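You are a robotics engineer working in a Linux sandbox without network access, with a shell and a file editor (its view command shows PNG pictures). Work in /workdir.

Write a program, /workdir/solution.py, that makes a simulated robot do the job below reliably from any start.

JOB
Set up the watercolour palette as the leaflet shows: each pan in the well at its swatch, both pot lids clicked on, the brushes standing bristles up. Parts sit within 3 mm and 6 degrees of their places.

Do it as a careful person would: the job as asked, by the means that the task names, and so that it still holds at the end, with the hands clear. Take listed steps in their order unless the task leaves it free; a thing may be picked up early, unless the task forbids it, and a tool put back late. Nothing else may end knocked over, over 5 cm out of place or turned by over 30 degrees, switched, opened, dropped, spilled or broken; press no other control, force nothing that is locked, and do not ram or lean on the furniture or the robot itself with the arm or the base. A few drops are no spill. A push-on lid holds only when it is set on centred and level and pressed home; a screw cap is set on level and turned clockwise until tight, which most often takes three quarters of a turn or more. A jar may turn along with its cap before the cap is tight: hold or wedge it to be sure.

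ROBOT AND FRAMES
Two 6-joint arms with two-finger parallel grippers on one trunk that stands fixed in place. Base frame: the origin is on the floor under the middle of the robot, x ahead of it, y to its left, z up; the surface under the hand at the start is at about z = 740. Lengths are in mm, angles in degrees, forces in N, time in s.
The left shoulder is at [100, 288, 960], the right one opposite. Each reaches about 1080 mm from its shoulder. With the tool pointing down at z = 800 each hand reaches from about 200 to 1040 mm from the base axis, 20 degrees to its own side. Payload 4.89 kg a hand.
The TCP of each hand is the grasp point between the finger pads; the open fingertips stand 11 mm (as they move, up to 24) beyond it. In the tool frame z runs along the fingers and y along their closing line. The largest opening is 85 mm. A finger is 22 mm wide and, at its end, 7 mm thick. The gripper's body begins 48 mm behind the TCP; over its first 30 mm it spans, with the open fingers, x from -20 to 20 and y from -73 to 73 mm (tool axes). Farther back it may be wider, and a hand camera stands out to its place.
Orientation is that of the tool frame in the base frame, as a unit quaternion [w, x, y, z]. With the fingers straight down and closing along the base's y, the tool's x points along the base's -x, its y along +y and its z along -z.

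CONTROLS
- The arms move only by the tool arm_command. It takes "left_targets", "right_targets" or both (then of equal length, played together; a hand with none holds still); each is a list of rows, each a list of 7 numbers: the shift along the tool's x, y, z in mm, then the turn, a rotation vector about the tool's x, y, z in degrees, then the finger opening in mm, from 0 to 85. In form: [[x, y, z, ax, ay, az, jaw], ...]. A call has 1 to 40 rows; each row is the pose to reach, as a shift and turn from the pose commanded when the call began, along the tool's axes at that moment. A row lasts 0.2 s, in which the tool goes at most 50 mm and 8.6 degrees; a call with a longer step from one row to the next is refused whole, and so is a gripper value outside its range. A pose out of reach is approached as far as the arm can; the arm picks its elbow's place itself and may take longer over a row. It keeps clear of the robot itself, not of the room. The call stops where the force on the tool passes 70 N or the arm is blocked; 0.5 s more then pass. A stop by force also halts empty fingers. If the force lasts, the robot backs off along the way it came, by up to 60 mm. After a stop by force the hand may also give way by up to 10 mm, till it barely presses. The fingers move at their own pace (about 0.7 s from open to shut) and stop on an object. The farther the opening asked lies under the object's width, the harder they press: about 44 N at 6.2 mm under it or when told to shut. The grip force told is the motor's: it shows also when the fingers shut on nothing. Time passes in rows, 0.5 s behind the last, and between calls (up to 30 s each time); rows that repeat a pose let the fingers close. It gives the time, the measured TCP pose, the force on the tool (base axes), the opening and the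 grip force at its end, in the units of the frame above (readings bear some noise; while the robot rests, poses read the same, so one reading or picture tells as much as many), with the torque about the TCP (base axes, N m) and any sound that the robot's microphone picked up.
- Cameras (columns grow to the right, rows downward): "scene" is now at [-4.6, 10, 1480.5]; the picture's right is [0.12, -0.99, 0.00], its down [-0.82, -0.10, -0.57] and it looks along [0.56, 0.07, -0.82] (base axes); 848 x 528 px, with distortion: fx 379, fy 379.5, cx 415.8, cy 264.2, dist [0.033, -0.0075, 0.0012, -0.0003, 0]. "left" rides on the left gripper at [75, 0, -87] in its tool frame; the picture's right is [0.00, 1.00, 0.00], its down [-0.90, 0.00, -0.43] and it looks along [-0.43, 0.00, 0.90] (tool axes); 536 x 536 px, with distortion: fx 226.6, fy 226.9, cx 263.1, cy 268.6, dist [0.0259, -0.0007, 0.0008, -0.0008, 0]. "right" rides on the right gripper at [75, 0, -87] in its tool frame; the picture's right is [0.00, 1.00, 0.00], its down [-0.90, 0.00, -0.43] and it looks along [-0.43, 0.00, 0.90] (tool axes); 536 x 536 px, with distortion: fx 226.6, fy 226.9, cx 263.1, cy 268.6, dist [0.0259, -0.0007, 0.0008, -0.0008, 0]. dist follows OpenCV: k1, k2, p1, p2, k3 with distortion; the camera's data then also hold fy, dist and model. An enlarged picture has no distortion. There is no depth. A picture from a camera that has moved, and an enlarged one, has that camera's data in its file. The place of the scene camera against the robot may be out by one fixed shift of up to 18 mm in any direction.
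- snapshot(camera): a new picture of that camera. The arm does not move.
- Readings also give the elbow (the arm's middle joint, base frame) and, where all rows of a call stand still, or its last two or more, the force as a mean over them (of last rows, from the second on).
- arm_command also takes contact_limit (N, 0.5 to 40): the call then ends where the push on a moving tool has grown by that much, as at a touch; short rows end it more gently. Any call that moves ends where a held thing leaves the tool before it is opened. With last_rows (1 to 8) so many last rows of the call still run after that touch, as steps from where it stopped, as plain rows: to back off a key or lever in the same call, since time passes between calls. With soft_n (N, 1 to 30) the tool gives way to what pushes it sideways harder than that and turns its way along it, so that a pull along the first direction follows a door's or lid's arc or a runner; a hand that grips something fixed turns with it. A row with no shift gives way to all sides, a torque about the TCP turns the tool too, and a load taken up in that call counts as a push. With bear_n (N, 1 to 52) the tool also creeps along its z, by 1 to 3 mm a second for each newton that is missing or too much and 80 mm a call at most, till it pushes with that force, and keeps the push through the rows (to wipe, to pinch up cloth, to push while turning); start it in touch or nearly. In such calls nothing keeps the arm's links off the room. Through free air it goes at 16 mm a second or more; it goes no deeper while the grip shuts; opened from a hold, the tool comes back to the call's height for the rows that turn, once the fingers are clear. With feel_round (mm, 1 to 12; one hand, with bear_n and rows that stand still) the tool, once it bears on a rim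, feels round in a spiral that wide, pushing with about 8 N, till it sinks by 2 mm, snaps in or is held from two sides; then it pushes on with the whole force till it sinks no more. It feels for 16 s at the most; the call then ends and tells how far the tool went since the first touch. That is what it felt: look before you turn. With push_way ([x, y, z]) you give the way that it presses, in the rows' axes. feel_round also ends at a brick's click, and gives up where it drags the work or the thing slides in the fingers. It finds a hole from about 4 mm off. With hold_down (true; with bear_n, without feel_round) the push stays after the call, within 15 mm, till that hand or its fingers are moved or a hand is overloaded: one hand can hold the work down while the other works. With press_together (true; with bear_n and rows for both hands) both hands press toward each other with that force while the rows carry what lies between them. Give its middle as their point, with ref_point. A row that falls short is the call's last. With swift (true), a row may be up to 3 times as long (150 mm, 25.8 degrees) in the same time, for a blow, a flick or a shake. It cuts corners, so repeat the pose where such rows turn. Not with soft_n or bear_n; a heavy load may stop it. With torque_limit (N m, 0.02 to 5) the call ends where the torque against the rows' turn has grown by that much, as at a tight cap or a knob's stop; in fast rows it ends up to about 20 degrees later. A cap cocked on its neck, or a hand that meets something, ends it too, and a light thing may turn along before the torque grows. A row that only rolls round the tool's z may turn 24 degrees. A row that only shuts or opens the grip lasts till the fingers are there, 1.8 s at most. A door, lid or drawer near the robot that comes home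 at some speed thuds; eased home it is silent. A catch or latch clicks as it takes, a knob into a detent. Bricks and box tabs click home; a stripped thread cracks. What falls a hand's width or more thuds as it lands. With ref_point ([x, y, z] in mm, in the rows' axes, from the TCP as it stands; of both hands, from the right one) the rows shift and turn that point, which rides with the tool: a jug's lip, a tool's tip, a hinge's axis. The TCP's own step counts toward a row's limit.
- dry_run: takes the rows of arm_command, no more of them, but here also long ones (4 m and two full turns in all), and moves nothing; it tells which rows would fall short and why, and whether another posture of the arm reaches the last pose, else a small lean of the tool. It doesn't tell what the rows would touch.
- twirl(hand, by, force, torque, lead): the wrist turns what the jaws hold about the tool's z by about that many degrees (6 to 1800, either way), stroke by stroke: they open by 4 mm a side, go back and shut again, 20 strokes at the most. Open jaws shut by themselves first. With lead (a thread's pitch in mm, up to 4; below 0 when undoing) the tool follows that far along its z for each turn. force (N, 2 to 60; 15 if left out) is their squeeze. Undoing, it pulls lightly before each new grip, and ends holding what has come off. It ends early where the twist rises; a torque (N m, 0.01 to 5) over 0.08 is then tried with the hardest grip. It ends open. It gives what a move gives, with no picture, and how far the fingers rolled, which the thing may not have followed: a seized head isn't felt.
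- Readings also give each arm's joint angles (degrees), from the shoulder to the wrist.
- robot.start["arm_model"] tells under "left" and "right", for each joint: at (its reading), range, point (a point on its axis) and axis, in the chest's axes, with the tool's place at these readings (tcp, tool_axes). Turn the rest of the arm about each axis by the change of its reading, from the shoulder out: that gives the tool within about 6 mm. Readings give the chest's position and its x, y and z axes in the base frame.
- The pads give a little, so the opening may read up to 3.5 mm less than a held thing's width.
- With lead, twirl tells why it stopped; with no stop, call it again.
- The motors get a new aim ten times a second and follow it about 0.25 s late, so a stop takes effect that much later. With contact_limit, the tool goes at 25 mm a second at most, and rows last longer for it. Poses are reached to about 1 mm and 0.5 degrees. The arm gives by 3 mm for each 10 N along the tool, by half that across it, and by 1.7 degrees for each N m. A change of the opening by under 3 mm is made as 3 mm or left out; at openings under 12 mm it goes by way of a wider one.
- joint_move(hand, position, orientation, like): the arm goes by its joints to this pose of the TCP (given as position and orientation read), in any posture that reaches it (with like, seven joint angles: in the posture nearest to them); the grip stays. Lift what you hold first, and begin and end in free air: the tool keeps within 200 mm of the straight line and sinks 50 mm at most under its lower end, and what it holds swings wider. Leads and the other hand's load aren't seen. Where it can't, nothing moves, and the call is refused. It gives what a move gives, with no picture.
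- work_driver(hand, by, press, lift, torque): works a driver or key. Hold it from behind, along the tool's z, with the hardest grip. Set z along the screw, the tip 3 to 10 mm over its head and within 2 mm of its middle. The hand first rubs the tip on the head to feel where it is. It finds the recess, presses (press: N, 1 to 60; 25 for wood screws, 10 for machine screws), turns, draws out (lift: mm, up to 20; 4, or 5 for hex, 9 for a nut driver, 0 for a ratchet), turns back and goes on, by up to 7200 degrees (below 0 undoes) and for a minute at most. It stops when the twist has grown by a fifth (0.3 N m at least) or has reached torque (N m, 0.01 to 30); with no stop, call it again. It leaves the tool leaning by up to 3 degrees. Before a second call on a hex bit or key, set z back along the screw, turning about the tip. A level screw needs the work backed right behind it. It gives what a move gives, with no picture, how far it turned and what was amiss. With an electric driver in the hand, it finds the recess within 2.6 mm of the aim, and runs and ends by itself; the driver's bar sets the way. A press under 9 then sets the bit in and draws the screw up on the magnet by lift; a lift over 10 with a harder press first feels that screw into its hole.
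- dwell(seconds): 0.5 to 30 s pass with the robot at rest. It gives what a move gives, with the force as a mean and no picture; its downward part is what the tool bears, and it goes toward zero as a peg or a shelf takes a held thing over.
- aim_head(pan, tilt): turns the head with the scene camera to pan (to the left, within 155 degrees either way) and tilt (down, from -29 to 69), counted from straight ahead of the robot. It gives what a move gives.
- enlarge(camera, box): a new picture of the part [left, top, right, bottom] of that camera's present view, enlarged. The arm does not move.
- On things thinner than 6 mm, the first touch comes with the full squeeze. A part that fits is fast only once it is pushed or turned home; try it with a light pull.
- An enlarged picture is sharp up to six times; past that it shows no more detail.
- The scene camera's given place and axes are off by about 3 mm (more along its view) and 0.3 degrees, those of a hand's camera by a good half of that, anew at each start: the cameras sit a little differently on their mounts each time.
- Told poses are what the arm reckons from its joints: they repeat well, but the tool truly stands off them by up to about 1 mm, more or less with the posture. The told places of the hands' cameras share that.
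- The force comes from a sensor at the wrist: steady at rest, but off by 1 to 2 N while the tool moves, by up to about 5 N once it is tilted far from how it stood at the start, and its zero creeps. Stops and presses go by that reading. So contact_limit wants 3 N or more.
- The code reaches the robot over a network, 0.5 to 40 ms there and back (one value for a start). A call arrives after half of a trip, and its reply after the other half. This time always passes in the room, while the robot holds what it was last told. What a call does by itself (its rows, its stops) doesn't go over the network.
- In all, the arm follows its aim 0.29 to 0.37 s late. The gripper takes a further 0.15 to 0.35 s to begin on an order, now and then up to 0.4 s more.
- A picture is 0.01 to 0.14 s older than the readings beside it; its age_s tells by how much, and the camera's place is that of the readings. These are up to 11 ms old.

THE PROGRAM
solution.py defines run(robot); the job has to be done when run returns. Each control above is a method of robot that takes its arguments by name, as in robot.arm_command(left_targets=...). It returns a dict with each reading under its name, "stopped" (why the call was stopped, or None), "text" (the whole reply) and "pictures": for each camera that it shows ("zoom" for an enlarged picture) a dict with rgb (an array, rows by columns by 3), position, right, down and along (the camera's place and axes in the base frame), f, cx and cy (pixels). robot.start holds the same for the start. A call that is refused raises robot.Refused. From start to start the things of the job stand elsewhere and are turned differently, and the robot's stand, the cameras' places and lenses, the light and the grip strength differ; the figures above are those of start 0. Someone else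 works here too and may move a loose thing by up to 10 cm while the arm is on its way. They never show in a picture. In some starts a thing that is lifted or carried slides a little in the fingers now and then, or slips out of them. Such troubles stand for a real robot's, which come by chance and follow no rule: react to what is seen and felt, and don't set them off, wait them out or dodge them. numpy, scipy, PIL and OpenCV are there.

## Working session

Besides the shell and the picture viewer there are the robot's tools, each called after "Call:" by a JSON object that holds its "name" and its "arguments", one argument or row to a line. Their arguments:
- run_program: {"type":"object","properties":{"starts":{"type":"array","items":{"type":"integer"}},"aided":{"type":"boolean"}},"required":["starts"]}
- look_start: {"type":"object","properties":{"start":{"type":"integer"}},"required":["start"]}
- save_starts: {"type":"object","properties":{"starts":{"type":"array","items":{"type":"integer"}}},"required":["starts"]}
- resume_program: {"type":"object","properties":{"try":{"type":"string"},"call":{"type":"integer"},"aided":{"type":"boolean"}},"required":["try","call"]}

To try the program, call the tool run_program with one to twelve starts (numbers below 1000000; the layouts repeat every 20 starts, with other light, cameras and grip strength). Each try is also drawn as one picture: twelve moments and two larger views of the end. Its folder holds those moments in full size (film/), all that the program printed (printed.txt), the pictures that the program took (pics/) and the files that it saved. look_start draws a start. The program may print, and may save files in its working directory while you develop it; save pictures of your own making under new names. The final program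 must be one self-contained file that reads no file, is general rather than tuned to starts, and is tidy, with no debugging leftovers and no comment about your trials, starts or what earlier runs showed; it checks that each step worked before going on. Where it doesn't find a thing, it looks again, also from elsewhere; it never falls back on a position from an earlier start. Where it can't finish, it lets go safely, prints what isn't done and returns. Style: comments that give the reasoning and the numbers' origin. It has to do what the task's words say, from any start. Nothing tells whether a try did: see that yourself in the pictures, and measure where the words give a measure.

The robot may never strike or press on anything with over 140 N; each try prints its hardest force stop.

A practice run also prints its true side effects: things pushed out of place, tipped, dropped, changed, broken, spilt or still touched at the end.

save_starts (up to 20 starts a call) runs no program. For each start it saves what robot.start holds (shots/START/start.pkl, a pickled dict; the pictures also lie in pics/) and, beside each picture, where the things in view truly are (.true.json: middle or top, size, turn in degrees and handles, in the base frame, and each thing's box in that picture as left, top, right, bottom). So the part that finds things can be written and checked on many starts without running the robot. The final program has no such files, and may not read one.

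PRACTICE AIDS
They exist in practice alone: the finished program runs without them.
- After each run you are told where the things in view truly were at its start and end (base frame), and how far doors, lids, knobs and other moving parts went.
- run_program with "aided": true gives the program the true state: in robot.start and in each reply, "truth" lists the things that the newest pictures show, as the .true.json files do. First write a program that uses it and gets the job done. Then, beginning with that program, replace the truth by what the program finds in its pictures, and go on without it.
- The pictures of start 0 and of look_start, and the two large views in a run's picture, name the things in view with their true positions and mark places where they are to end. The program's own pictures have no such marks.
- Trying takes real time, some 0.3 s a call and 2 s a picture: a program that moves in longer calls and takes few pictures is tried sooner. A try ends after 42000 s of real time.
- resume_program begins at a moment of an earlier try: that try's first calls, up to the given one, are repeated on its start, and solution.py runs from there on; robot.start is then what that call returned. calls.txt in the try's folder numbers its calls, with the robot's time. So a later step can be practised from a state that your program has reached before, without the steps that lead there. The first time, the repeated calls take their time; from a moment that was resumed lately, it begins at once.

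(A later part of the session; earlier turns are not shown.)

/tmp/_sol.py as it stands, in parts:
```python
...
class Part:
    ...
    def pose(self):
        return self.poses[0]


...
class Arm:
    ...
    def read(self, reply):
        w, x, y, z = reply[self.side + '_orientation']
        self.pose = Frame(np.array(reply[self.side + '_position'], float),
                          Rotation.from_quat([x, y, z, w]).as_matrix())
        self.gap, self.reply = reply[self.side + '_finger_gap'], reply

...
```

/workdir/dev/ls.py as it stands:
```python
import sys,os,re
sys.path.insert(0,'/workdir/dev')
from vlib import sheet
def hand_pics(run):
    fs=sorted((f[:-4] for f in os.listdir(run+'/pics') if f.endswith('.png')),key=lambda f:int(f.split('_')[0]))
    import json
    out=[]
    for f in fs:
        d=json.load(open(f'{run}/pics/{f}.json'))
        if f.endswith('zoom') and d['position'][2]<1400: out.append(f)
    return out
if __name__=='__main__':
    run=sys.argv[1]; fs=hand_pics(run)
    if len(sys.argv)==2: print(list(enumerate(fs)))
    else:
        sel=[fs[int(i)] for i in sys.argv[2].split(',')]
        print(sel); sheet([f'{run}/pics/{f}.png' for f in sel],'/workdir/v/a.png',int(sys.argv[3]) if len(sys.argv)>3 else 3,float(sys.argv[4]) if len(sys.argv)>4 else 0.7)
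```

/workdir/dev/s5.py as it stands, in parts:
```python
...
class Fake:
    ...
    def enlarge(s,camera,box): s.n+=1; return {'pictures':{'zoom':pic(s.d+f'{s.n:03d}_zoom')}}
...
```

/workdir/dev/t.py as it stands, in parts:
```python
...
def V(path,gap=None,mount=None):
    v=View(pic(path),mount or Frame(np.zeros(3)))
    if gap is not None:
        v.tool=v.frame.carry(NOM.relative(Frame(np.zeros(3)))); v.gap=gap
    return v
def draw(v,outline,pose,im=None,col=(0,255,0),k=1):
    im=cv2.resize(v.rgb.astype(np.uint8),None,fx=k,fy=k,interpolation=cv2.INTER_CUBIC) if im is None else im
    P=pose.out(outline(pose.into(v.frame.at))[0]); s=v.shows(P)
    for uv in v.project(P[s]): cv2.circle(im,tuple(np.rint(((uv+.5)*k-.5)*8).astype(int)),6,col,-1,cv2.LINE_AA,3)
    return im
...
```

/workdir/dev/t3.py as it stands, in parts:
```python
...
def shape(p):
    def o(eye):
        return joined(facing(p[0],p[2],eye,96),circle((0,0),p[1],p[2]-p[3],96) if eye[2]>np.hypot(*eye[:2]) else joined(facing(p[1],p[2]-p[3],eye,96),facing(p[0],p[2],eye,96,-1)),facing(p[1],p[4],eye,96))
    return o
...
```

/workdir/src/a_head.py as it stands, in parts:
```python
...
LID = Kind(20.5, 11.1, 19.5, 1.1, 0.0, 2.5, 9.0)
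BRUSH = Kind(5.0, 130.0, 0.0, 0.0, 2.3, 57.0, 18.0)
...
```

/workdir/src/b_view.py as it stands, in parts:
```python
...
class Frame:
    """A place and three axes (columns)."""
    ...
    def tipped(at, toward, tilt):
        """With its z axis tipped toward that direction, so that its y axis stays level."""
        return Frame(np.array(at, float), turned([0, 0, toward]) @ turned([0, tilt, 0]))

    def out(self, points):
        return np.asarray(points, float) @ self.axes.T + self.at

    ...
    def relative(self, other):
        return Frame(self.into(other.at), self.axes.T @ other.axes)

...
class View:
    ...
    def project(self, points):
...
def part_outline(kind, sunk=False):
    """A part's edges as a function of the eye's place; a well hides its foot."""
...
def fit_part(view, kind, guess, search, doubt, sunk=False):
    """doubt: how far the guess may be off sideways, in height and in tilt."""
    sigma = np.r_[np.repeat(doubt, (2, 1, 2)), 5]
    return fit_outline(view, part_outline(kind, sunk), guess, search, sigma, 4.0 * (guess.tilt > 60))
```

View /workdir/v/a.png

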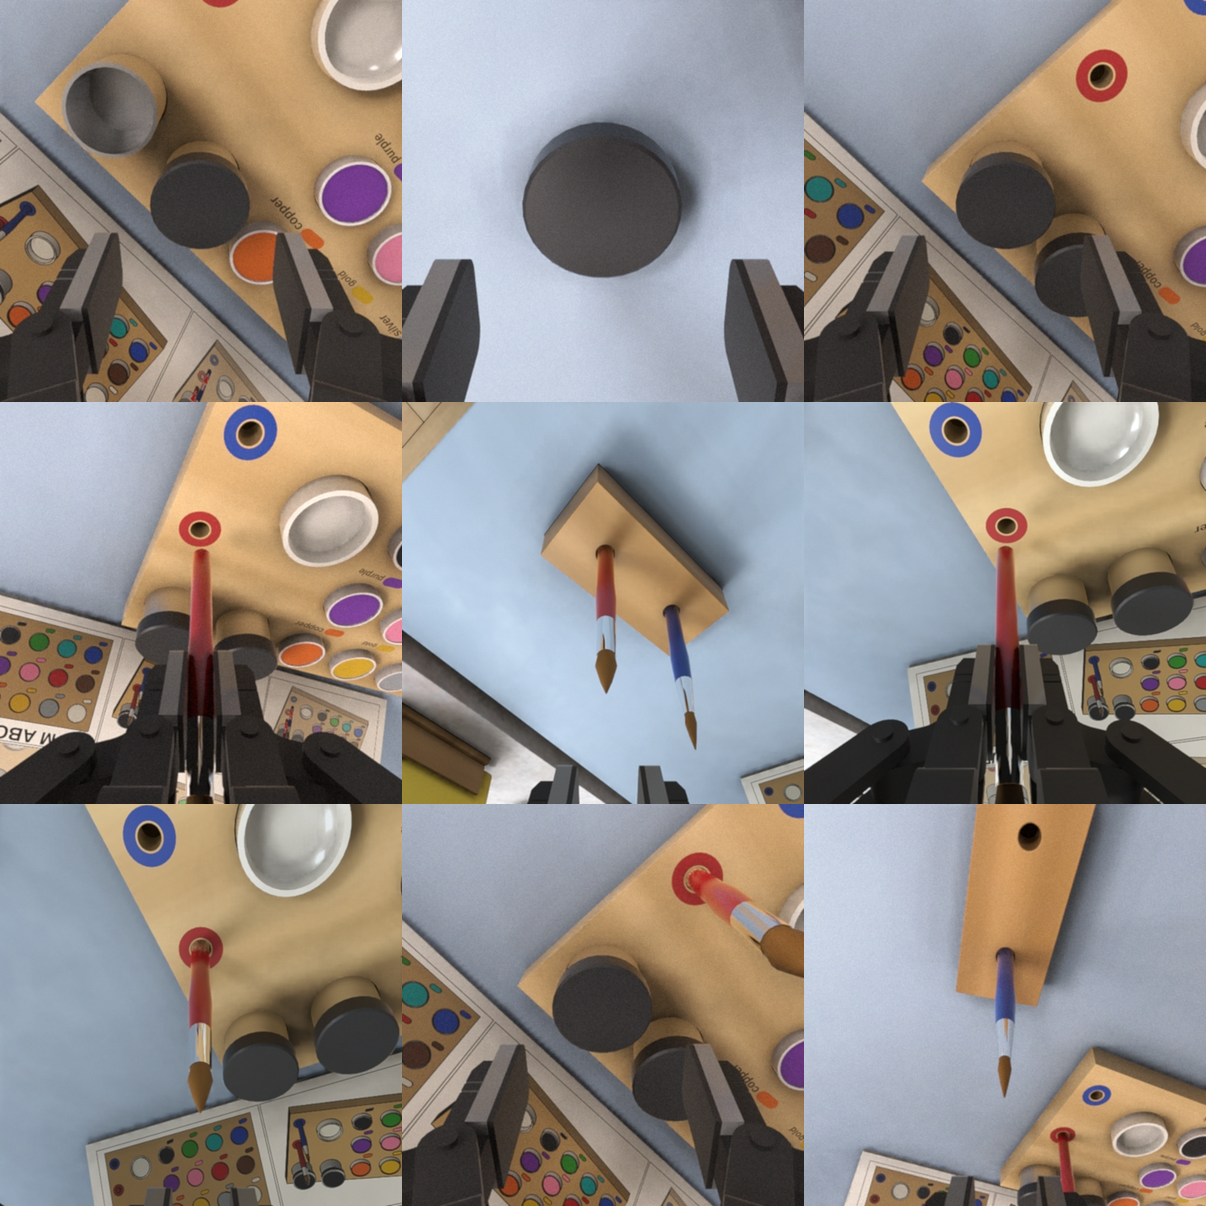

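```bash
cd /workdir && python dev/ls.py runs/015_start9 74,75,76,77,78,79,80,81,82 3 0.75
```

```text
['511_zoom', '516_zoom', '526_zoom', '527_zoom', '528_zoom', '529_zoom', '530_zoom', '533_zoom', '543_zoom']
```

View /workdir/v/a.png

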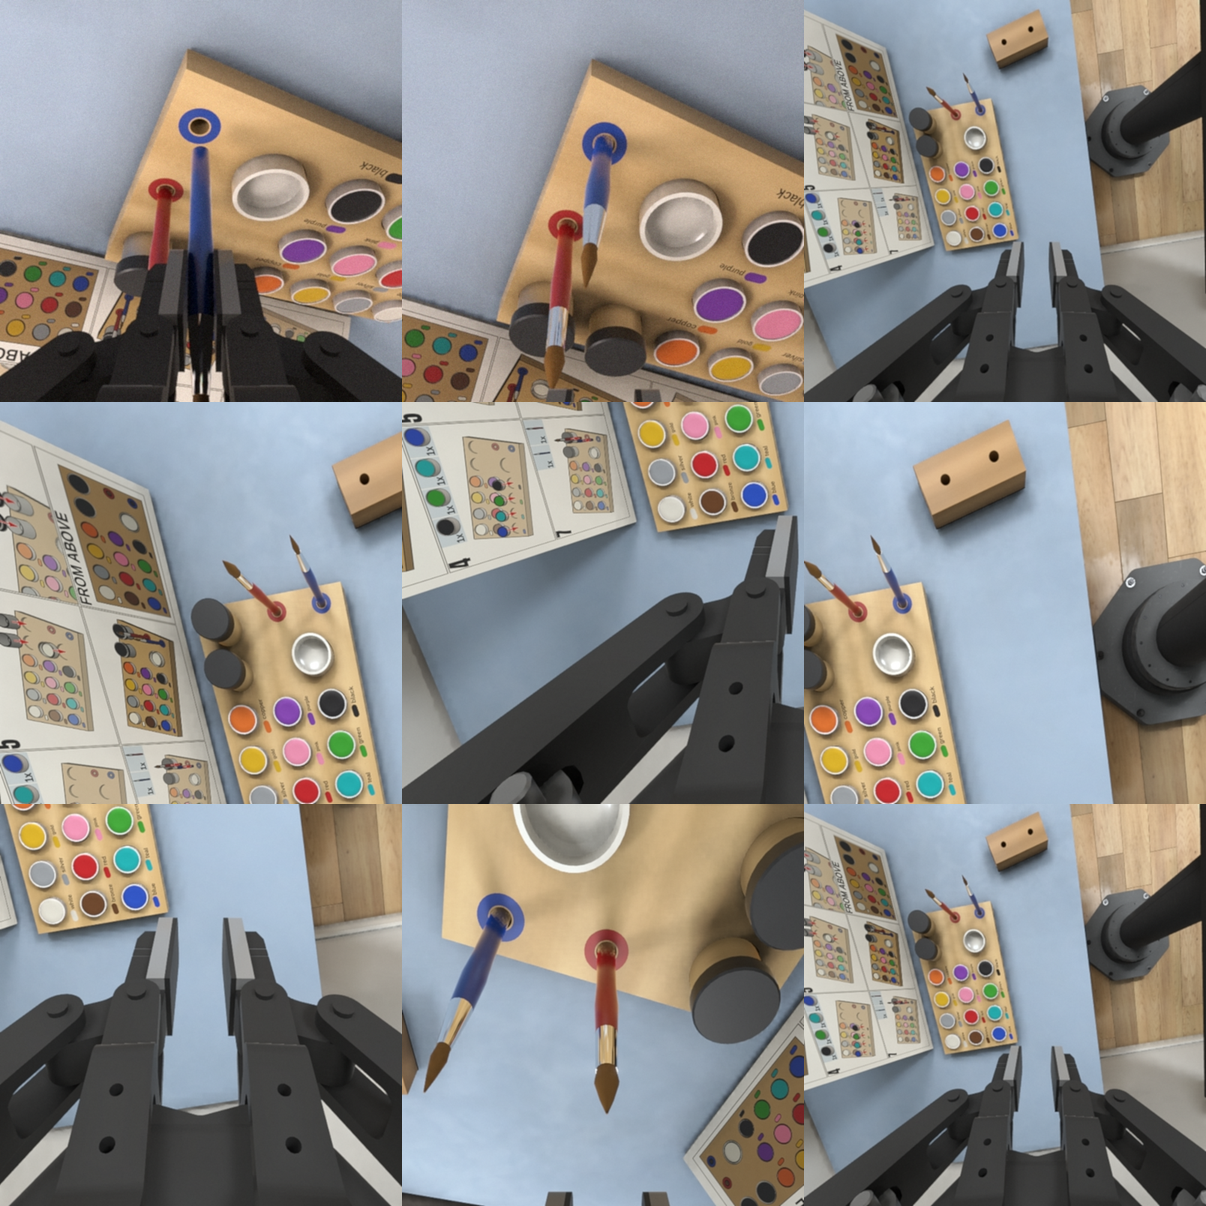

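```bash
cd /workdir && awk '$2>404 && $2<500' runs/015_start1/calls.txt | tr '\n' ';' | sed 's/ s arm_command/A/g; s/ s enlarge/E/g; s/ s snapshot/S/g'; echo; echo; awk '$2>15 && $2<75' runs/015_start7/calls.txt | tr '\n' ';' | sed 's/ s arm_command/A/g; s/ s enlarge/E/g; s/ s snapshot/S/g'; echo; echo;  awk '$2>70 && $2<110' runs/015_start9/calls.txt | tr '\n' ';' | sed 's/ s arm_command/A/g; s/ s enlarge/E/g; s/ s snapshot/S/g'; echo; echo;  awk '$2>500 && $2<550' runs/015_start8/calls.txt | tr '\n' ';' | sed 's/ s arm_command/A/g; s/ s enlarge/E/g; s/ s snapshot/S/g'
```

```text
300 406.3A;301 406.3S;302 406.4E;303 406.4E;304 406.5E;305 406.6E;306 406.6E;307 412.3A;308 412.4E;309 415.0A;310 415.1E;311 417.8A;312 417.8E;313 421.3A;314 421.4E;315 422.8A;316 426.0A;317 427.7A;318 431.0A;319 431.0E;320 432.2A;321 434.2A;322 435.9A;323 437.8A;324 437.8E;325 442.4A;326 442.4S;327 442.5E;328 442.5E;329 442.6E;330 442.7E;331 442.7E;332 450.4A;333 450.4E;334 451.8A;335 454.1A;336 455.7A;337 460.1A;338 460.1E;339 461.4A;340 462.8A;341 463.9A;342 463.9E;343 465.3A;344 469.2A;345 473.6A;346 475.1A;347 476.8A;348 481.3A;349 481.3S;350 481.4E;351 481.4E;352 481.5E;353 481.6E;354 481.6E;355 489.2A;356 489.2E;357 490.6A;358 492.9A;359 494.7A;360 498.4A;361 498.5E;362 499.7A;

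13 15.4A;14 15.4E;15 18.6A;16 18.6S;17 18.7E;18 18.8E;19 18.8E;20 18.9E;21 18.9E;22 19.9S;23 20.1E;24 20.2E;25 20.2E;26 20.3E;27 20.3E;28 27.4A;29 27.5E;30 28.7A;31 30.8A;32 32.5A;33 35.8A;34 35.9E;35 37.1A;36 38.7A;37 39.8A;38 39.8E;39 41.0A;40 42.6A;41 43.7A;42 43.8E;43 45.0A;44 46.6A;45 47.7A;46 47.8E;47 49.0A;48 50.6A;49 51.7A;50 53.0A;51 55.5A;52 59.9A;53 61.6A;54 63.3A;55 67.2A;56 67.3S;57 67.3E;58 67.4E;59 67.4E;60 67.5E;61 67.5E;62 74.7A;63 74.7E;

59 73.1A;60 73.1S;61 73.1E;62 73.2E;63 73.2E;64 73.2E;65 73.2E;66 78.7A;67 78.7E;68 79.9A;69 82.0A;70 83.7A;71 87.8A;72 87.8E;73 89.0A;74 90.5A;75 91.6A;76 91.6E;77 92.8A;78 94.5A;79 95.6A;80 95.6E;81 96.9A;82 98.5A;83 99.6A;84 99.6E;85 100.8A;86 102.4A;87 103.5A;88 104.8A;89 108.1A;

366 500.6A;367 500.6E;368 504.9A;369 504.9S;370 504.9E;371 504.9E;372 504.9E;373 505.0E;374 505.0E;375 512.4A;376 512.4E;377 513.8A;378 516.1A;379 518.7A;380 521.8A;381 521.8E;382 523.1A;383 524.6A;384 525.7A;385 525.7E;386 526.9A;387 528.4A;388 529.5A;389 529.5E;390 530.8A;391 532.2A;392 533.4A;393 533.4E;394 534.7A;395 537.0A;396 541.6A;397 543.4A;398 545.1A;399 549.4A;400 549.4S;401 549.4E;402 549.5E;403 549.5E;404 549.5E;405 549.5E;
```

```bash
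cd /workdir && cp solution.py dev/last_build.py && cat > solution.py <<'E'
import numpy as np
from scipy.spatial.transform import Rotation
def run(robot):
    s=robot.start
    side='left' if s['left_position'][2]<900 else 'right'
    w,x,y,z=s[side+'_orientation']; R=Rotation.from_quat([x,y,z,w]).as_matrix()
    gap=s[side+'_finger_gap']; jaw=26 if gap<36 else 34
    print(s[side+'_position'],gap,s[side+'_contact_force'],s['clock'])
    r=robot.arm_command(**{side+'_targets':[[0,0,0,0,0,0,jaw]]*3},bear_n=8,feel_round=2,push_way=(np.array([0,0,-1.])@R).tolist())
    print(r['text'][:900]); print(np.array(r[side+'_position'])-s[side+'_position'], r['stopped'], [k for k in r if not k.startswith(('left','right'))])
    robot.enlarge(camera=side,box=[150,150,390,390])
    r=robot.dwell(seconds=1)
    print(np.array(r[side+'_position'])-s[side+'_position'],r[side+'_contact_force'])
E
```

```text
(no output)
```

Call:
{"name": "resume_program", "arguments": {
  "try": "015_start7",
  "call": 36
}}

```text
start 7: the program ran to its end; ended at 58 s after 3 calls; force stops 0; side effects: paint white is still touched; picture: runs/016_start7/film.png
truly, at the start (base frame, mm): wooden palette middle [634.0, 184.0, 751.0], turned -87.0 degrees; deep white pan middle [609.0, 518.0, 746.0], turned -151.0 degrees; deep silver pan middle [496.0, 296.0, 746.0], turned -115.0 degrees; deep gold pan middle [502.0, 414.0, 746.0], turned -108.0 degrees; deep copper pan middle [738.0, 396.0, 746.0], turned 109.0 degrees; deep bronze pan middle [501.0, 10.0, 746.0], turned 141.0 degrees; deep red pan middle [608.0, 444.0, 746.0], turned -91.0 degrees; deep pink pan middle [421.0, 313.0, 746.0], turned -40.0 degrees; deep purple pan middle [639.0, 378.0, 746.0], turned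 -87.0 degrees; deep blue pan middle [498.0, 72.0, 746.0], turned 101.0 degrees; deep teal pan middle [556.0, 396.0, 746.0], turned -96.0 degrees; deep green pan middle [536.0, 562.0, 746.0], turned -64.0 degrees; deep black pan middle [701.0, 492.0, 746.0], turned 160.0 degrees; steel water pot middle [703.0, -37.0, 757.0], turned -52.0 degrees; steel water pot middle [623.0, -38.0, 757.0], turned -98.0 degrees; mixing dish middle [465.0, 207.0, 748.0], turned 23.0 degrees
truly, at the end (base frame, mm): wooden palette middle [634.0, 184.0, 751.0], turned -87.0 degrees; deep white pan middle [686.0, 309.0, 764.0], turned 148.0 degrees; deep silver pan middle [496.0, 296.0, 746.0], turned -115.0 degrees; deep gold pan middle [502.0, 414.0, 746.0], turned -108.0 degrees; deep copper pan middle [738.0, 396.0, 746.0], turned 109.0 degrees; deep bronze pan middle [501.0, 10.0, 746.0], turned 141.0 degrees; deep red pan middle [608.0, 444.0, 746.0], turned -91.0 degrees; deep pink pan middle [421.0, 313.0, 746.0], turned -40.0 degrees; deep purple pan middle [639.0, 378.0, 746.0], turned -87.0 degrees; deep blue pan middle [498.0, 72.0, 746.0], turned 101.0 degrees; deep teal pan middle [556.0, 396.0, 746.0], turned -96.0 degrees; deep green pan middle [536.0, 562.0, 746.0], turned -64.0 degrees; deep black pan middle [701.0, 492.0, 746.0], turned 160.0 degrees; steel water pot middle [703.0, -37.0, 757.0], turned -52.0 degrees; steel water pot middle [623.0, -38.0, 757.0], turned -98.0 degrees; mixing dish middle [465.0, 207.0, 748.0], turned 23.0 degrees
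[685.4, 308.7, 791.6] 32.7 [0.3, -0.5, 0.2] 38.7
clock: 56.2
left_position: [686.0, 308.5, 788.1]
left_orientation: [0.149, -0.094, 0.984, 0.015]
left_contact_force: [-3.3, 2.4, 9.6]
left_mean force: [0.18, -0.68, 8.36]
left_moment: [0.12, 0.14, 0.11]
left_finger_gap: 32.7
left_finger_force: 19.1
left_joint angles: [-0.9, 33.8, 0.0, 111.7, 162.4, 93.0, 9.5]
left_elbow: [297.0, 417.0, 1312.9]
right_position: [369.7, -369.9, 1149.6]
right_orientation: [0.0, 0.0, 1.0, 0.0]
right_contact_force: [-0.1, -0.1, -1.1]
right_mean force: [-0.2, -0.07, -1.08]
right_moment: [0.02, -0.02, 0.0]
right_finger_gap: 85.2
right_finger_force: 0.0
right_joint angles: [-16.1, -28.7, 0.0, 110.1, 81.4, 90.0, -16.1]
right_elbow: [-134.0, -357.1, 1333.0]
left joints allow a turn about the tool's z of: [180.0, -160.0]
the left tool went since the first touch: [0.5, -0.4, -0.3]
chest position: [-0.3, 0.0, 960.0]
chest axes: [[1.0, 0.0, 0.0003], [0.0, 1.0, 0.0], [-
[ 0.6 -0.2 -3.5] None ['stopped', 'text', 'clock', 'the left tool went since the first touch', 'chest position', 'chest axes', 'head pan, tilt', 'pictures']
[ 0.6 -0.2 -3.5] [-3.3, 2.5, 9.5]
```

Call:
{"name": "resume_program", "arguments": {
  "try": "015_start1",
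  "call": 340
}}

```text
start 1: the program ran to its end; ended at 482 s after 3 calls; force stops 0; side effects: paint lid0 is still touched; picture: runs/017_start1/film.png
truly, at the start (base frame, mm): wooden palette middle [760.0, 131.0, 751.0], turned -89.0 degrees; deep white pan middle [568.0, 380.0, 746.0], turned -98.0 degrees; deep silver pan middle [558.0, 167.0, 746.0], turned 34.0 degrees; deep gold pan middle [594.0, 314.0, 746.0], turned -121.0 degrees; deep copper pan middle [813.0, 345.0, 746.0], turned -87.0 degrees; deep bronze pan middle [623.0, 161.0, 746.0], turned 13.0 degrees; deep red pan middle [634.0, 417.0, 746.0], turned -102.0 degrees; deep pink pan middle [588.0, 233.0, 746.0], turned -83.0 degrees; deep purple pan middle [719.0, 327.0, 746.0], turned 9.0 degrees; deep blue pan middle [632.0, 41.0, 746.0], turned -7.0 degrees; deep teal pan middle [660.0, 325.0, 746.0], turned -88.0 degrees; deep green pan middle [634.0, 470.0, 746.0], turned -89.0 degrees; deep black pan middle [822.0, 397.0, 746.0], turned -6.0 degrees; steel water pot middle [789.0, -94.0, 757.0], turned -156.0 degrees; steel water pot middle [674.0, -79.0, 757.0], turned 93.0 degrees; mixing dish middle [614.0, -27.0, 748.0], turned 9.0 degrees
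truly, at the end (base frame, mm): wooden palette middle [761.0, 131.0, 751.0], turned -89.0 degrees; deep white pan middle [817.0, 255.0, 763.0], turned -109.0 degrees; deep silver pan middle [817.0, 206.0, 763.0], turned -26.0 degrees; deep gold pan middle [818.0, 158.0, 763.0], turned 168.0 degrees; deep copper pan middle [819.0, 110.0, 763.0], turned -75.0 degrees; deep bronze pan middle [762.0, 253.0, 763.0], turned 14.0 degrees; deep red pan middle [763.0, 206.0, 763.0], turned -54.0 degrees; deep pink pan middle [764.0, 157.0, 763.0], turned -132.0 degrees; deep purple pan middle [765.0, 110.0, 763.0], turned 10.0 degrees; deep blue pan middle [708.0, 252.0, 763.0], turned -31.0 degrees; deep teal pan middle [709.0, 204.0, 763.0], turned -111.0 degrees; deep green pan middle [711.0, 157.0, 763.0], turned -89.0 degrees; deep black pan middle [711.0, 108.0, 763.0], turned -102.0 degrees; steel water pot middle [817.0, 8.0, 774.0], turned -96.0 degrees; steel water pot middle [816.0, 60.0, 774.0], turned 81.0 degrees; mixing dish middle [722.0, 52.0, 765.0], turned -2.0 degrees
[817.0, 58.3, 817.5] 40.8 [0.4, 0.1, -0.4] 462.8
clock: 480.5
left_position: [371.0, 370.9, 1150.4]
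left_orientation: [0.0, 0.001, 1.0, 0.0]
left_contact_force: [-0.3, -0.5, 0.5]
left_mean force: [-0.4, -0.48, 0.51]
left_moment: [0.07, -0.05, 0.02]
left_finger_gap: 43.6
left_finger_force: 0.0
left_joint angles: [-16.2, -28.4, 0.0, 109.8, 81.4, 90.0, -16.2]
left_elbow: [-132.0, 356.9, 1334.1]
right_position: [817.9, 59.5, 810.6]
right_orientation: [0.073, 0.414, 0.907, -0.031]
right_contact_force: [-3.1, -2.1, 7.6]
right_mean force: [-0.81, 0.09, 7.27]
right_moment: [-0.07, 0.1, 0.01]
right_finger_gap: 40.8
right_finger_force: 32.6
right_joint angles: [26.1, 68.5, 0.0, 31.9, 103.0, 98.7, 74.9]
right_elbow: [411.9, -239.9, 1116.0]
right joints allow a turn about the tool's z of: [100.0, -240.0]
the right tool went since the first touch: [0.7, 1.0, -0.3]
chest position: [-0.2, 0.0, 960.0]
chest axes: [[1.0, 0.0, 0.0003], [0.0, 1.0, 0.0001
[ 0.9  1.2 -6.9] None ['stopped', 'text', 'clock', 'the right tool went since the first touch', 'chest position', 'chest axes', 'head pan, tilt', 'pictures']
[ 0.9  1.2 -6.9] [-3.0, -1.8, 8.0]
```

```bash
cd /workdir && cat > solution.py <<'E'
import numpy as np
from scipy.spatial.transform import Rotation
def run(robot):
    s=robot.start
    side='left' if s['left_position'][2]<900 else 'right'
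    w,x,y,z=s[side+'_orientation']; R=Rotation.from_quat([x,y,z,w]).as_matrix()
    gap=s[side+'_finger_gap']; jaw=26 if gap<36 else 34
    print(s[side+'_position'],gap,s[side+'_contact_force'],s['clock'])
    for f in (5,8,8,12):
        r=robot.arm_command(**{side+'_targets':[[0,0,0,0,0,0,jaw]]*5},bear_n=f,push_way=(np.array([0,0,-1.])@R).tolist())
        print(f,r['clock'],np.round(np.array(r[side+'_position'])-s[side+'_position'],1), r['stopped'], r[side+'_contact_force'], r.get('heard'))
E
```

```text
(no output)
```

Call:
{"name": "resume_program", "arguments": {
  "try": "015_start7",
  "call": 36
}}

```text
start 7: the program ran to its end; ended at 46 s after 4 calls; force stops 0; side effects: paint white is still touched; picture: runs/018_start7/film.png
truly, at the start (base frame, mm): wooden palette middle [634.0, 184.0, 751.0], turned -87.0 degrees; deep white pan middle [609.0, 518.0, 746.0], turned -151.0 degrees; deep silver pan middle [496.0, 296.0, 746.0], turned -115.0 degrees; deep gold pan middle [502.0, 414.0, 746.0], turned -108.0 degrees; deep copper pan middle [738.0, 396.0, 746.0], turned 109.0 degrees; deep bronze pan middle [501.0, 10.0, 746.0], turned 141.0 degrees; deep red pan middle [608.0, 444.0, 746.0], turned -91.0 degrees; deep pink pan middle [421.0, 313.0, 746.0], turned -40.0 degrees; deep purple pan middle [639.0, 378.0, 746.0], turned -87.0 degrees; deep blue pan middle [498.0, 72.0, 746.0], turned 101.0 degrees; deep teal pan middle [556.0, 396.0, 746.0], turned -96.0 degrees; deep green pan middle [536.0, 562.0, 746.0], turned -64.0 degrees; deep black pan middle [701.0, 492.0, 746.0], turned 160.0 degrees; steel water pot middle [703.0, -37.0, 757.0], turned -52.0 degrees; steel water pot middle [623.0, -38.0,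 757.0], turned -98.0 degrees; mixing dish middle [465.0, 207.0, 748.0], turned 23.0 degrees
truly, at the end (base frame, mm): wooden palette middle [634.0, 184.0, 751.0], turned -87.0 degrees; deep white pan middle [686.0, 309.0, 764.0], turned 149.0 degrees; deep silver pan middle [496.0, 296.0, 746.0], turned -115.0 degrees; deep gold pan middle [502.0, 414.0, 746.0], turned -108.0 degrees; deep copper pan middle [738.0, 396.0, 746.0], turned 109.0 degrees; deep bronze pan middle [501.0, 10.0, 746.0], turned 141.0 degrees; deep red pan middle [608.0, 444.0, 746.0], turned -91.0 degrees; deep pink pan middle [421.0, 313.0, 746.0], turned -40.0 degrees; deep purple pan middle [639.0, 378.0, 746.0], turned -87.0 degrees; deep blue pan middle [498.0, 72.0, 746.0], turned 101.0 degrees; deep teal pan middle [556.0, 396.0, 746.0], turned -96.0 degrees; deep black pan middle [701.0, 492.0, 746.0], turned 160.0 degrees; steel water pot middle [703.0, -37.0, 757.0], turned -52.0 degrees; steel water pot middle [623.0, -38.0, 757.0], turned -98.0 degrees; mixing dish middle [465.0, 207.0, 748.0], turned 23.0 degrees; red travel brush middle [466.0, -89.0, 811.0], turned -115.0 degrees
[685.4, 308.7, 791.6] 32.7 [0.3, -0.5, 0.2] 38.7
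5 40.4 [ 0.1  0.2 -3.2] None [-0.1, -0.5, 4.7] None
8 42.1 [ 0.1  0.2 -3.2] None [-1.5, -0.8, 6.9] None
8 43.8 [ 0.1  0.2 -3.2] None [-1.5, -0.5, 6.6] None
12 45.5 [ 0.   0.1 -3.2] None [-2.4, -0.1, 11.7] None
```

Call:
{"name": "resume_program", "arguments": {
  "try": "015_start1",
  "call": 340
}}

```text
start 1: the program ran to its end; ended at 470 s after 4 calls; force stops 0; side effects: paint lid0 is still touched; picture: runs/019_start1/film.png
truly, at the start (base frame, mm): wooden palette middle [760.0, 131.0, 751.0], turned -89.0 degrees; deep white pan middle [568.0, 380.0, 746.0], turned -98.0 degrees; deep silver pan middle [558.0, 167.0, 746.0], turned 34.0 degrees; deep gold pan middle [594.0, 314.0, 746.0], turned -121.0 degrees; deep copper pan middle [813.0, 345.0, 746.0], turned -87.0 degrees; deep bronze pan middle [623.0, 161.0, 746.0], turned 13.0 degrees; deep red pan middle [634.0, 417.0, 746.0], turned -102.0 degrees; deep pink pan middle [588.0, 233.0, 746.0], turned -83.0 degrees; deep purple pan middle [719.0, 327.0, 746.0], turned 9.0 degrees; deep blue pan middle [632.0, 41.0, 746.0], turned -7.0 degrees; deep teal pan middle [660.0, 325.0, 746.0], turned -88.0 degrees; deep green pan middle [634.0, 470.0, 746.0], turned -89.0 degrees; deep black pan middle [822.0, 397.0, 746.0], turned -6.0 degrees; steel water pot middle [789.0, -94.0, 757.0], turned -156.0 degrees; steel water pot middle [674.0, -79.0, 757.0], turned 93.0 degrees; mixing dish middle [614.0, -27.0, 748.0], turned 9.0 degrees
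truly, at the end (base frame, mm): wooden palette middle [761.0, 131.0, 751.0], turned -89.0 degrees; deep white pan middle [817.0, 255.0, 763.0], turned -109.0 degrees; deep silver pan middle [817.0, 206.0, 763.0], turned -26.0 degrees; deep gold pan middle [818.0, 158.0, 763.0], turned 168.0 degrees; deep copper pan middle [819.0, 110.0, 763.0], turned -75.0 degrees; deep bronze pan middle [762.0, 253.0, 763.0], turned 14.0 degrees; deep red pan middle [763.0, 206.0, 763.0], turned -54.0 degrees; deep pink pan middle [764.0, 157.0, 763.0], turned -132.0 degrees; deep purple pan middle [765.0, 110.0, 763.0], turned 10.0 degrees; deep blue pan middle [708.0, 252.0, 763.0], turned -31.0 degrees; deep teal pan middle [709.0, 204.0, 763.0], turned -111.0 degrees; deep green pan middle [711.0, 157.0, 763.0], turned -89.0 degrees; deep black pan middle [711.0, 108.0, 763.0], turned -102.0 degrees; steel water pot middle [817.0, 8.0, 774.0], turned -96.0 degrees; steel water pot middle [816.0, 59.0, 774.0], turned 69.0 degrees; mixing dish middle [722.0, 52.0, 765.0], turned -2.0 degrees
[817.0, 58.3, 817.5] 40.8 [0.4, 0.1, -0.4] 462.8
5 464.5 [ 0.1  0.2 -6.4] None [-0.4, 0.0, 5.4] None
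8 466.2 [ 0.1  0.6 -6.9] None [-0.9, -0.3, 9.0] None
8 467.9 [ 0.2  0.7 -6.8] None [-0.4, -0.3, 7.3] None
12 469.5 [-0.2  0.4 -7. ] None [0.2, -0.1, 12.0] None
```

```bash
cd /workdir && cp dev/last_build.py solution.py && cat > dev/b1.py <<'E'
exec(open('/workdir/dev/t.py').read())
R='/workdir/runs/015_start9/pics/'
ims=[]
for name,gap,held,sunk in [('463_zoom',9.9,[30.51,0.28,78.82],False),('511_zoom',9.9,[31.19,-0.23,78.43],False),('516_zoom',17,None,True),('506_zoom',20,[561.87,-70.08,747],True)]:
    v=V(R+name,gap)
    if not sunk: g=Frame(v.tool.out(held))
    else: g=Frame(np.array(held or [635.3,39.0,744.]))
    best=None
    for toward,tilt in [(0,0)]+([(t,5) for t in range(0,360,45)] if name=='516_zoom' else []):
        f=fit_part(v,BRUSH,Frame.tipped(g.at,toward,tilt),4,(2,0.3,1),sunk)
        print(name,toward,tilt,f.pose.at,round(f.pose.toward),round(f.pose.tilt,2),round(f.support,2),f.count)
        if best is None or f.support>best.support: best=f
    im=draw(v,part_outline(BRUSH,sunk),best.pose,k=3)
    uv=v.project(best.pose.out([0,0,45]))*3
    x,y=int(uv[0]),int(uv[1]); x0=max(x-150,0); y0=min(max(y-400,0),im.shape[0]-900)
    ims.append(im[y0:y0+900,x0:x0+300])
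Image.fromarray(np.hstack(ims)).save('/workdir/v/a.png')
E
python dev/b1.py
```

```text
463_zoom 0 0 [686.04  38.15 781.26] -60 0.63 0.62 103
511_zoom 0 0 [634.18  37.55 782.26] 8 0.12 0.64 104
516_zoom 0 0 [636.5   36.71 744.  ] -69 1.6 0.34 82
516_zoom 0 5 [632.72  36.76 743.96] -16 4.38 0.39 81
516_zoom 45 5 [639.26  35.48 744.04] 20 5.44 0.41 81
516_zoom 90 5 [633.58  39.64 743.98] 99 5.39 0.15 82
516_zoom 135 5 [638.03  34.63 744.01] 137 4.3 0.18 81
516_zoom 180 5 [637.18  35.36 744.01] -153 4.55 0.39 81
516_zoom 225 5 [635.81  38.3  743.99] -127 5.08 0.76 81
516_zoom 270 5 [633.15  39.06 743.96] -106 4.81 0.59 81
516_zoom 315 5 [635.3   39.55 744.  ] -42 4.83 0.35 81
506_zoom 0 0 [562.16 -70.4  746.98] -106 0.31 0.62 81
```

View /workdir/v/a.png

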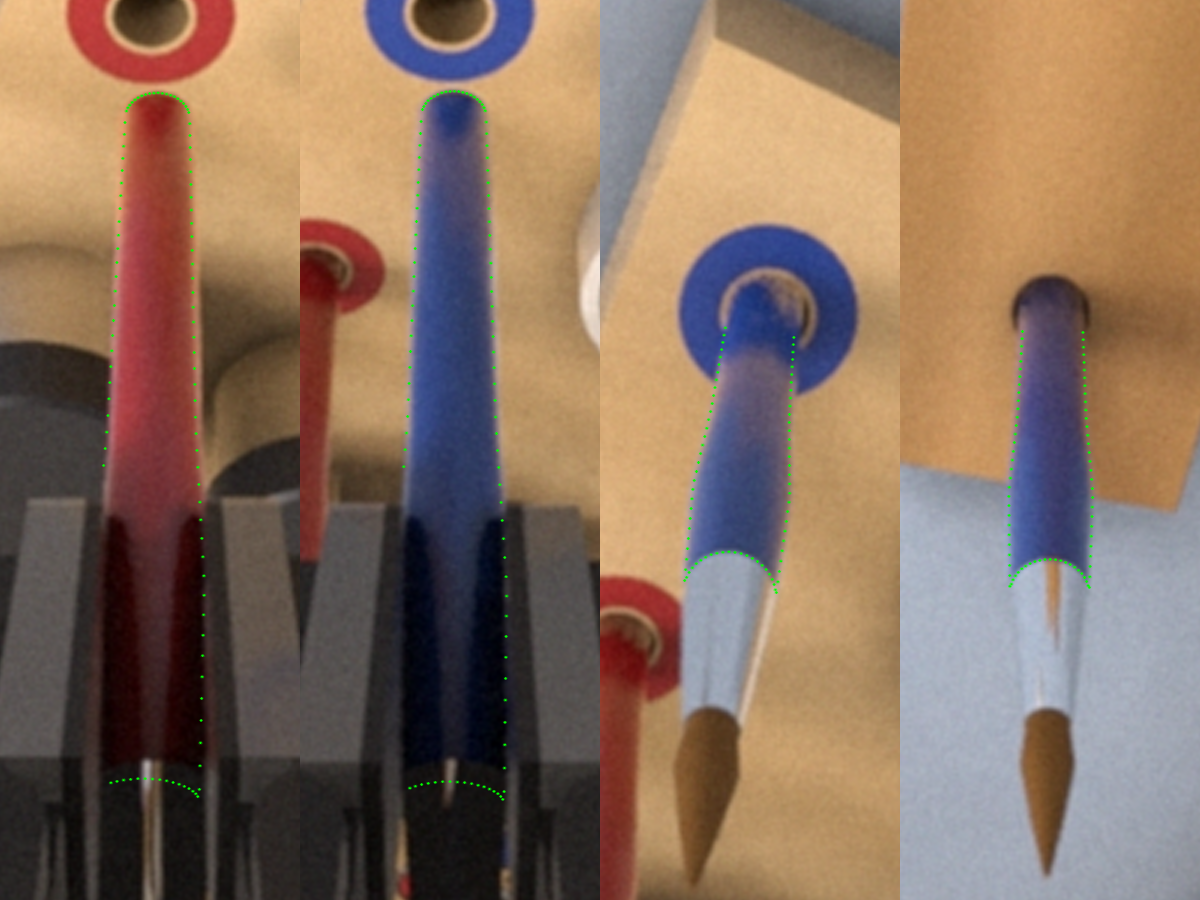

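```bash
cd /workdir && ls runs/015_start1/pics | grep -E "^3[2-9][0-9]_zoom.png" | tr '\n' ' '; echo; python dev/ls.py runs/015_start1 | tr ')' '\n' | sed -n 50,72p | tr '\n' ' '; echo;  python dev/ls.py runs/015_start8 | tr ')' '\n' | sed -n 55,75p | tr '\n' ' '
```

```text
320_zoom.png 325_zoom.png 331_zoom.png 334_zoom.png 335_zoom.png 336_zoom.png 337_zoom.png 338_zoom.png 340_zoom.png 342_zoom.png 344_zoom.png 346_zoom.png 352_zoom.png 357_zoom.png 360_zoom.png 361_zoom.png 362_zoom.png 363_zoom.png 364_zoom.png 366_zoom.png 371_zoom.png 375_zoom.png 384_zoom.png 385_zoom.png 386_zoom.png 387_zoom.png 388_zoom.png 390_zoom.png 395_zoom.png 399_zoom.png 
, (49, '342_zoom' , (50, '344_zoom' , (51, '346_zoom' , (52, '352_zoom' , (53, '357_zoom' , (54, '366_zoom' , (55, '371_zoom' , (56, '375_zoom' , (57, '390_zoom' , (58, '395_zoom' , (59, '399_zoom' , (60, '403_zoom' , (61, '408_zoom' , (62, '425_zoom' , (63, '430_zoom' , (64, '434_zoom' , (65, '439_zoom' , (66, '448_zoom' , (67, '457_zoom' , (68, '462_zoom' , (69, '467_zoom' , (70, '475_zoom' , (71, '484_zoom' 
, (54, '366_zoom' , (55, '371_zoom' , (56, '377_zoom' , (57, '386_zoom' , (58, '391_zoom' , (59, '396_zoom' , (60, '405_zoom' , (61, '414_zoom' , (62, '419_zoom' , (63, '423_zoom' , (64, '427_zoom' , (65, '432_zoom' , (66, '446_zoom' , (67, '451_zoom' , (68, '455_zoom' , (69, '460_zoom' , (70, '469_zoom' , (71, '478_zoom' , (72, '483_zoom' , (73, '488_zoom' , (74, '498_zoom' 
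```

```bash
cd /workdir && cat > dev/b2.py <<'E'
exec(open('/workdir/dev/t.py').read())
ims=[]
for name,held in [('015_start1/pics/352_zoom',[4.42,0.07,25.76]),('015_start1/pics/357_zoom',[4.42,0.07,25.76]),('015_start1/pics/403_zoom',[4.05,0,25.8]),('015_start8/pics/427_zoom',[.55,0.1,23.68]),('015_start8/pics/432_zoom',[.55,0.1,23.68]),('015_start1/pics/371_zoom',[4.05,0,25.8])]:
    v=V('/workdir/runs/'+name,40.8)
    g=Frame(v.tool.out(held))
    f=fit_part(v,LID,g,7,(5,4,5))
    print(name,v.tool.relative(f.pose).at,round(f.pose.toward),round(f.pose.tilt,2),round(f.support,2),f.count)
    im=draw(v,part_outline(LID),f.pose,k=2)
    uv=v.project(f.pose.out([0,0,5]))*2
    x,y=int(uv[0]),int(uv[1]); x0=max(x-200,0); y0=max(y-220,0)
    ims.append(im[y0:y0+400,x0:x0+400])
Image.fromarray(np.vstack([np.hstack(ims[:3]),np.hstack(ims[3:])])).save('/workdir/v/a.png')
E
python dev/b2.py
```

```text
015_start1/pics/352_zoom [ 8.78  4.37 26.89] -98 1.98 0.29 87
015_start1/pics/357_zoom [ 7.45 -0.75 25.03] 174 3.09 0.18 87
015_start1/pics/403_zoom [ 4.55 -0.37 24.81] -144 0.9 0.86 83
015_start8/pics/427_zoom [ 1.41  0.93 25.09] 62 1.38 0.8 84
015_start8/pics/432_zoom [ 3.29  1.13 23.89] 118 2.4 0.43 82
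015_start1/pics/371_zoom [ 5.62 -0.39 24.56] 30 0.48 0.89 83
```

View /workdir/v/a.png

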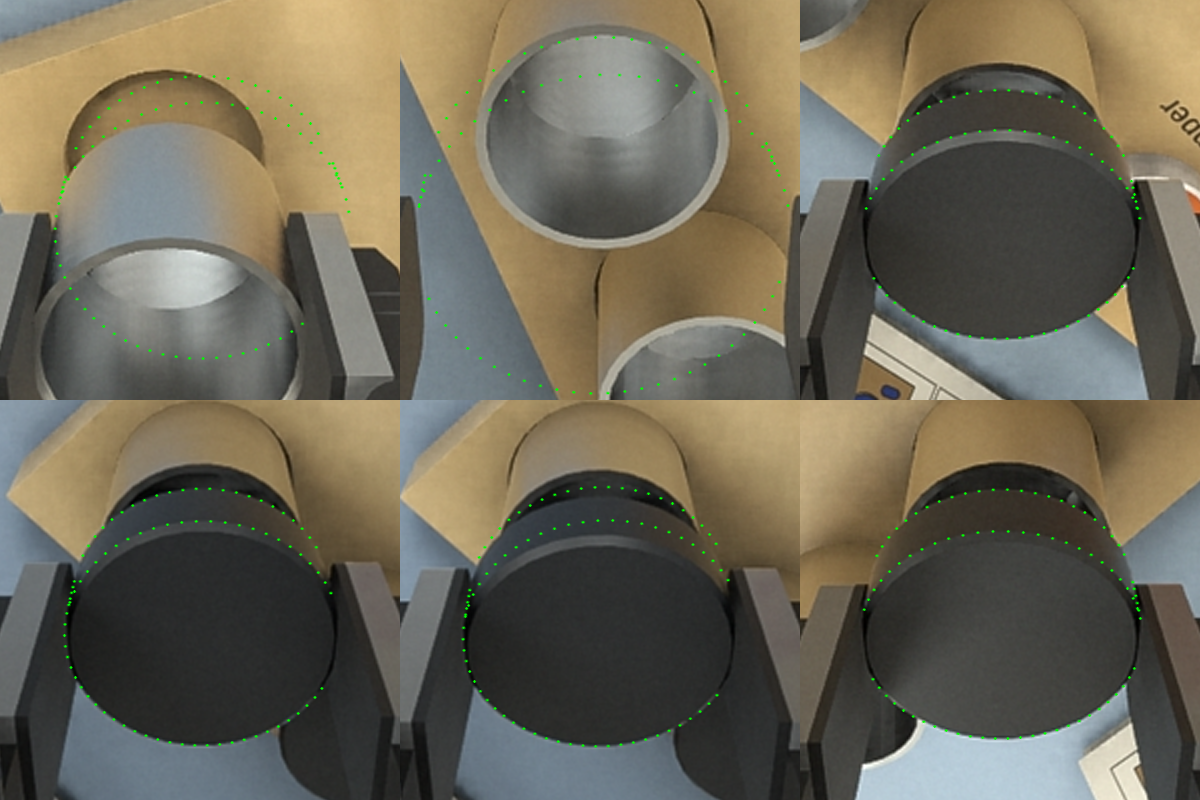

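```bash
cd /workdir && awk '/does not sit right/{p=1} p' runs/015_start9/log.txt | head -40 | cut -c1-200; grep -h -A12 "^== .* brush" runs/01[45]_start*/log.txt | grep -E "lowered|check" | cut -c1-100 | head -60
```

```text
TROUBLE it does not sit right
  route 3 z 933 1150 least 114.0 ends 114.0
survey palette [695.3  171.25 763.1 ] -90.22 0.91 leaflet [811.87  99.09 740.  ] 0.85 block [534.64 -73.88 767.  ] 0.81
brush cost red brush [686.79  39.28 744.  ] 0.3417010492641947
brush cost blue brush [634.79  39.49 744.  ] 0.32576538066092464
cost []
brush cost blue brush [507.28 -79.84 747.  ] 0.5223144045125853
brush cost blue brush [561.99 -67.91 747.  ] 0.5227737066551991
brush cost blue brush [686.79  39.28 744.  ] 0.5987648088101346
brush cost blue brush [634.79  39.49 744.  ] 0.32576538066092464
== red brush 685.5 871
plan left lean -25 yaw [-72.] cost 0.85 from [686.79  39.28 744.  ] 0 to None
  route 3 z 1150 935 least 91.9 ends 91.9
  palette [695.86 171.19 762.39] [-90.2    0.27   0.94 116.  ]
  check [ 0.04  0.02 -0.  ] [ 0.04  0.8  81.  ]
  route 3 z 935 1150 least 91.7 ends 91.7
survey palette [695.18 171.02 762.87] -90.24 0.91 leaflet [811.62  99.1  740.  ] 0.85 block [534.73 -73.9  767.  ] 0.68
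brush cost red brush [686.64  39.05 744.  ] 0.35302103978241234
brush cost blue brush [634.64  39.27 744.  ] 0.3130360310190328
cost []
brush cost blue brush [507.37 -79.86 747.  ] 0.5220247877174935
brush cost blue brush [562.08 -67.93 747.  ] 0.522166052942759
brush cost blue brush [686.64  39.05 744.  ] 0.5972718412344268
brush cost blue brush [634.64  39.27 744.  ] 0.3130360310190328
brush cost blue brush [634.64  39.27 744.  ] 0.2374181649147209
cost []
== blue brush 709.8 897
plan left lean -25 yaw [-24.] cost 0.7 from [634.64  39.27 744.  ] 0 to None
  route 3 z 1150 935 least 91.7 ends 91.7
  palette [695.98 171.2  762.34] [-90.26   0.11   0.99 104.  ]
  check [-0.19  0.1   0.  ] [ 4.96  0.72 81.  ]
plan left lean -25 yaw [-18. -24.] cost 0.73 from [634.64  39.27 744.  ] 0 to [635.42  39.48 744.16]
  route 3 z 936 935 least 199.2 ends 199.2
  located [635.21  33.33 744.  ] off [ 0.57 -5.94 -0.  ] [ 0.02  0.23 81.  ]
TROUBLE it is not where it was seen
  route 3 z 936 1150 least 91.7 ends 91.7
survey palette [694.99 171.05 762.75] -89.95 0.98 leaflet [828.39 101.21 740.  ] 0.87 block [535.58 -75.86 767.  ] 0.58
brush cost red brush [687.12  39.04 744.  ] 0.11522616260013518
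brush cost blue brush [635.12  38.99 744.  ] 0.13650961654755997
cost []
  lowered [-0.23  0.06  1.47] True [2.1, -0.5, 0.0]
  check [-0.02 -0.02 -0.  ] [ 1.49  0.56 81.  ]
  lowered [-0.47  0.09  1.57] True [1.7, -0.2, 0.2]
  check [-0.08 -0.01 -0.  ] [ 0.98  0.86 81.  ]
  lowered [-0.17  0.07  0.98] True [2.2, -0.8, -0.2]
  check [-0.38 -0.23 -0.  ] [ 0.42  0.72 81.  ]
  lowered [0.07 0.14 1.84] True [1.8, -0.8, -0.7]
  check [-0.29 -0.15 -0.  ] [ 3.36  0.83 81.  ]
  lowered [-0.48 -0.12  2.14] True [0.6, 0.4, 1.0]
  check [-0.42 -0.14 -0.  ] [ 0.05  0.62 81.  ]
  lowered [ 0.05 -0.13  2.07] True [0.1, 0.3, 1.1]
  check [-0.25 -0.11 -0.  ] [ 3.91  0.64 81.  ]
  lowered [ 0.43 -0.3   1.84] True [-0.2, 0.5, 1.9]
  check [-0.15 -0.16  0.  ] [ 0.77  0.85 81.  ]
  lowered [ 0.03 -0.34  1.52] True [-0.5, 0.7, 1.6]
  check [-0.42 -0.22 -0.  ] [ 0.14  0.67 81.  ]
  lowered [-1.   -0.4   0.76] True [1.6, 0.7, -0.4]
  check [-0.26  0.18 -0.  ] [ 0.15  0.91 82.  ]
  lowered [-0.18  0.26  1.47] True [2.0, 1.1, 0.4]
  check [ 0.03  0.   -0.  ] [ 0.28  0.93 81.  ]
  lowered [-0.26  0.4  -0.02] True [-0.3, 0.5, 1.1]
  check [ 0.29  0.08 -0.  ] [ 1.04  0.65 81.  ]
  lowered [0.12 0.25 0.86] True [-0.3, 0.7, 0.8]
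  check [ 0.02  0.04 -0.  ] [ 0.49  0.82 81.  ]
  lowered [-0.06  0.82  1.25] True [-0.5, 0.0, 1.2]
  check [-0.16 -0.11  0.  ] [ 2.68  0.84 81.  ]
  lowered [-0.6   0.51  1.56] True [0.2, 0.6, 1.7]
  check [ 0.17  0.1  -0.  ] [ 0.87  0.75 81.  ]
  lowered [-0.29  0.05 -0.1 ] True [0.6, -0.4, 1.2]
  check [ 0.2   0.05 -0.  ] [ 0.83  0.64 81.  ]
  lowered [-0.53  0.38  0.09] True [0.8, -0.1, 0.9]
  check [ 0.18  0.06 -0.  ] [ 0.43  0.72 81.  ]
  lowered [0.13 0.36 2.05] True [-1.0, -0.4, 1.4]
  check [-0.19 -0.05 -0.  ] [ 0.43  0.68 81.  ]
  check [-0.03  0.01 -0.  ] [ 1.34  0.1  81.  ]
  check [-0.04  0.02 -0.  ] [ 1.23  0.11 81.  ]
  check [ 0.06 -0.13 -0.  ] [ 4.85  0.14 81.  ]
  check [-0.03  0.01 -0.  ] [ 1.79  0.09 81.  ]
  check [-0.05  0.03 -0.  ] [ 3.67  0.09 81.  ]
  check [-0.07  0.04 -0.  ] [ 3.65  0.11 81.  ]
  lowered [0.35 0.13 1.37] True [0.6, 0.3, -0.1]
  check [0.26 0.14 0.  ] [ 0.03  0.67 81.  ]
  lowered [-0.29  0.3   1.08] True [0.7, 0.1, 0.4]
  check [-0.03  0.01  0.  ] [ 3.62  0.52 81.  ]
  lowered [1.08 0.53 1.08] True [1.2, 0.4, 1.8]
  check [-0.07  0.08 -0.  ] [ 0.21  0.74 81.  ]
  lowered [-0.44  0.39  1.04] True [1.6, -0.1, 1.8]
  check [ 0.15  0.03 -0.  ] [ 2.69  0.4  81.  ]
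  check [ 0.04  0.02 -0.  ] [ 0.04  0.8  81.  ]
  check [-0.19  0.1   0.  ] [ 4.96  0.72 81.  ]
  check [-0.13  0.06 -0.  ] [ 4.91  0.69 81.  ]
  check [-0.21  0.12  0.  ] [ 4.97  0.73 81.  ]
  check [-0.22  0.13  0.  ] [ 5.    0.75 81.  ]
  check [-0.19  0.1   0.  ] [ 4.95  0.71 81.  ]
```

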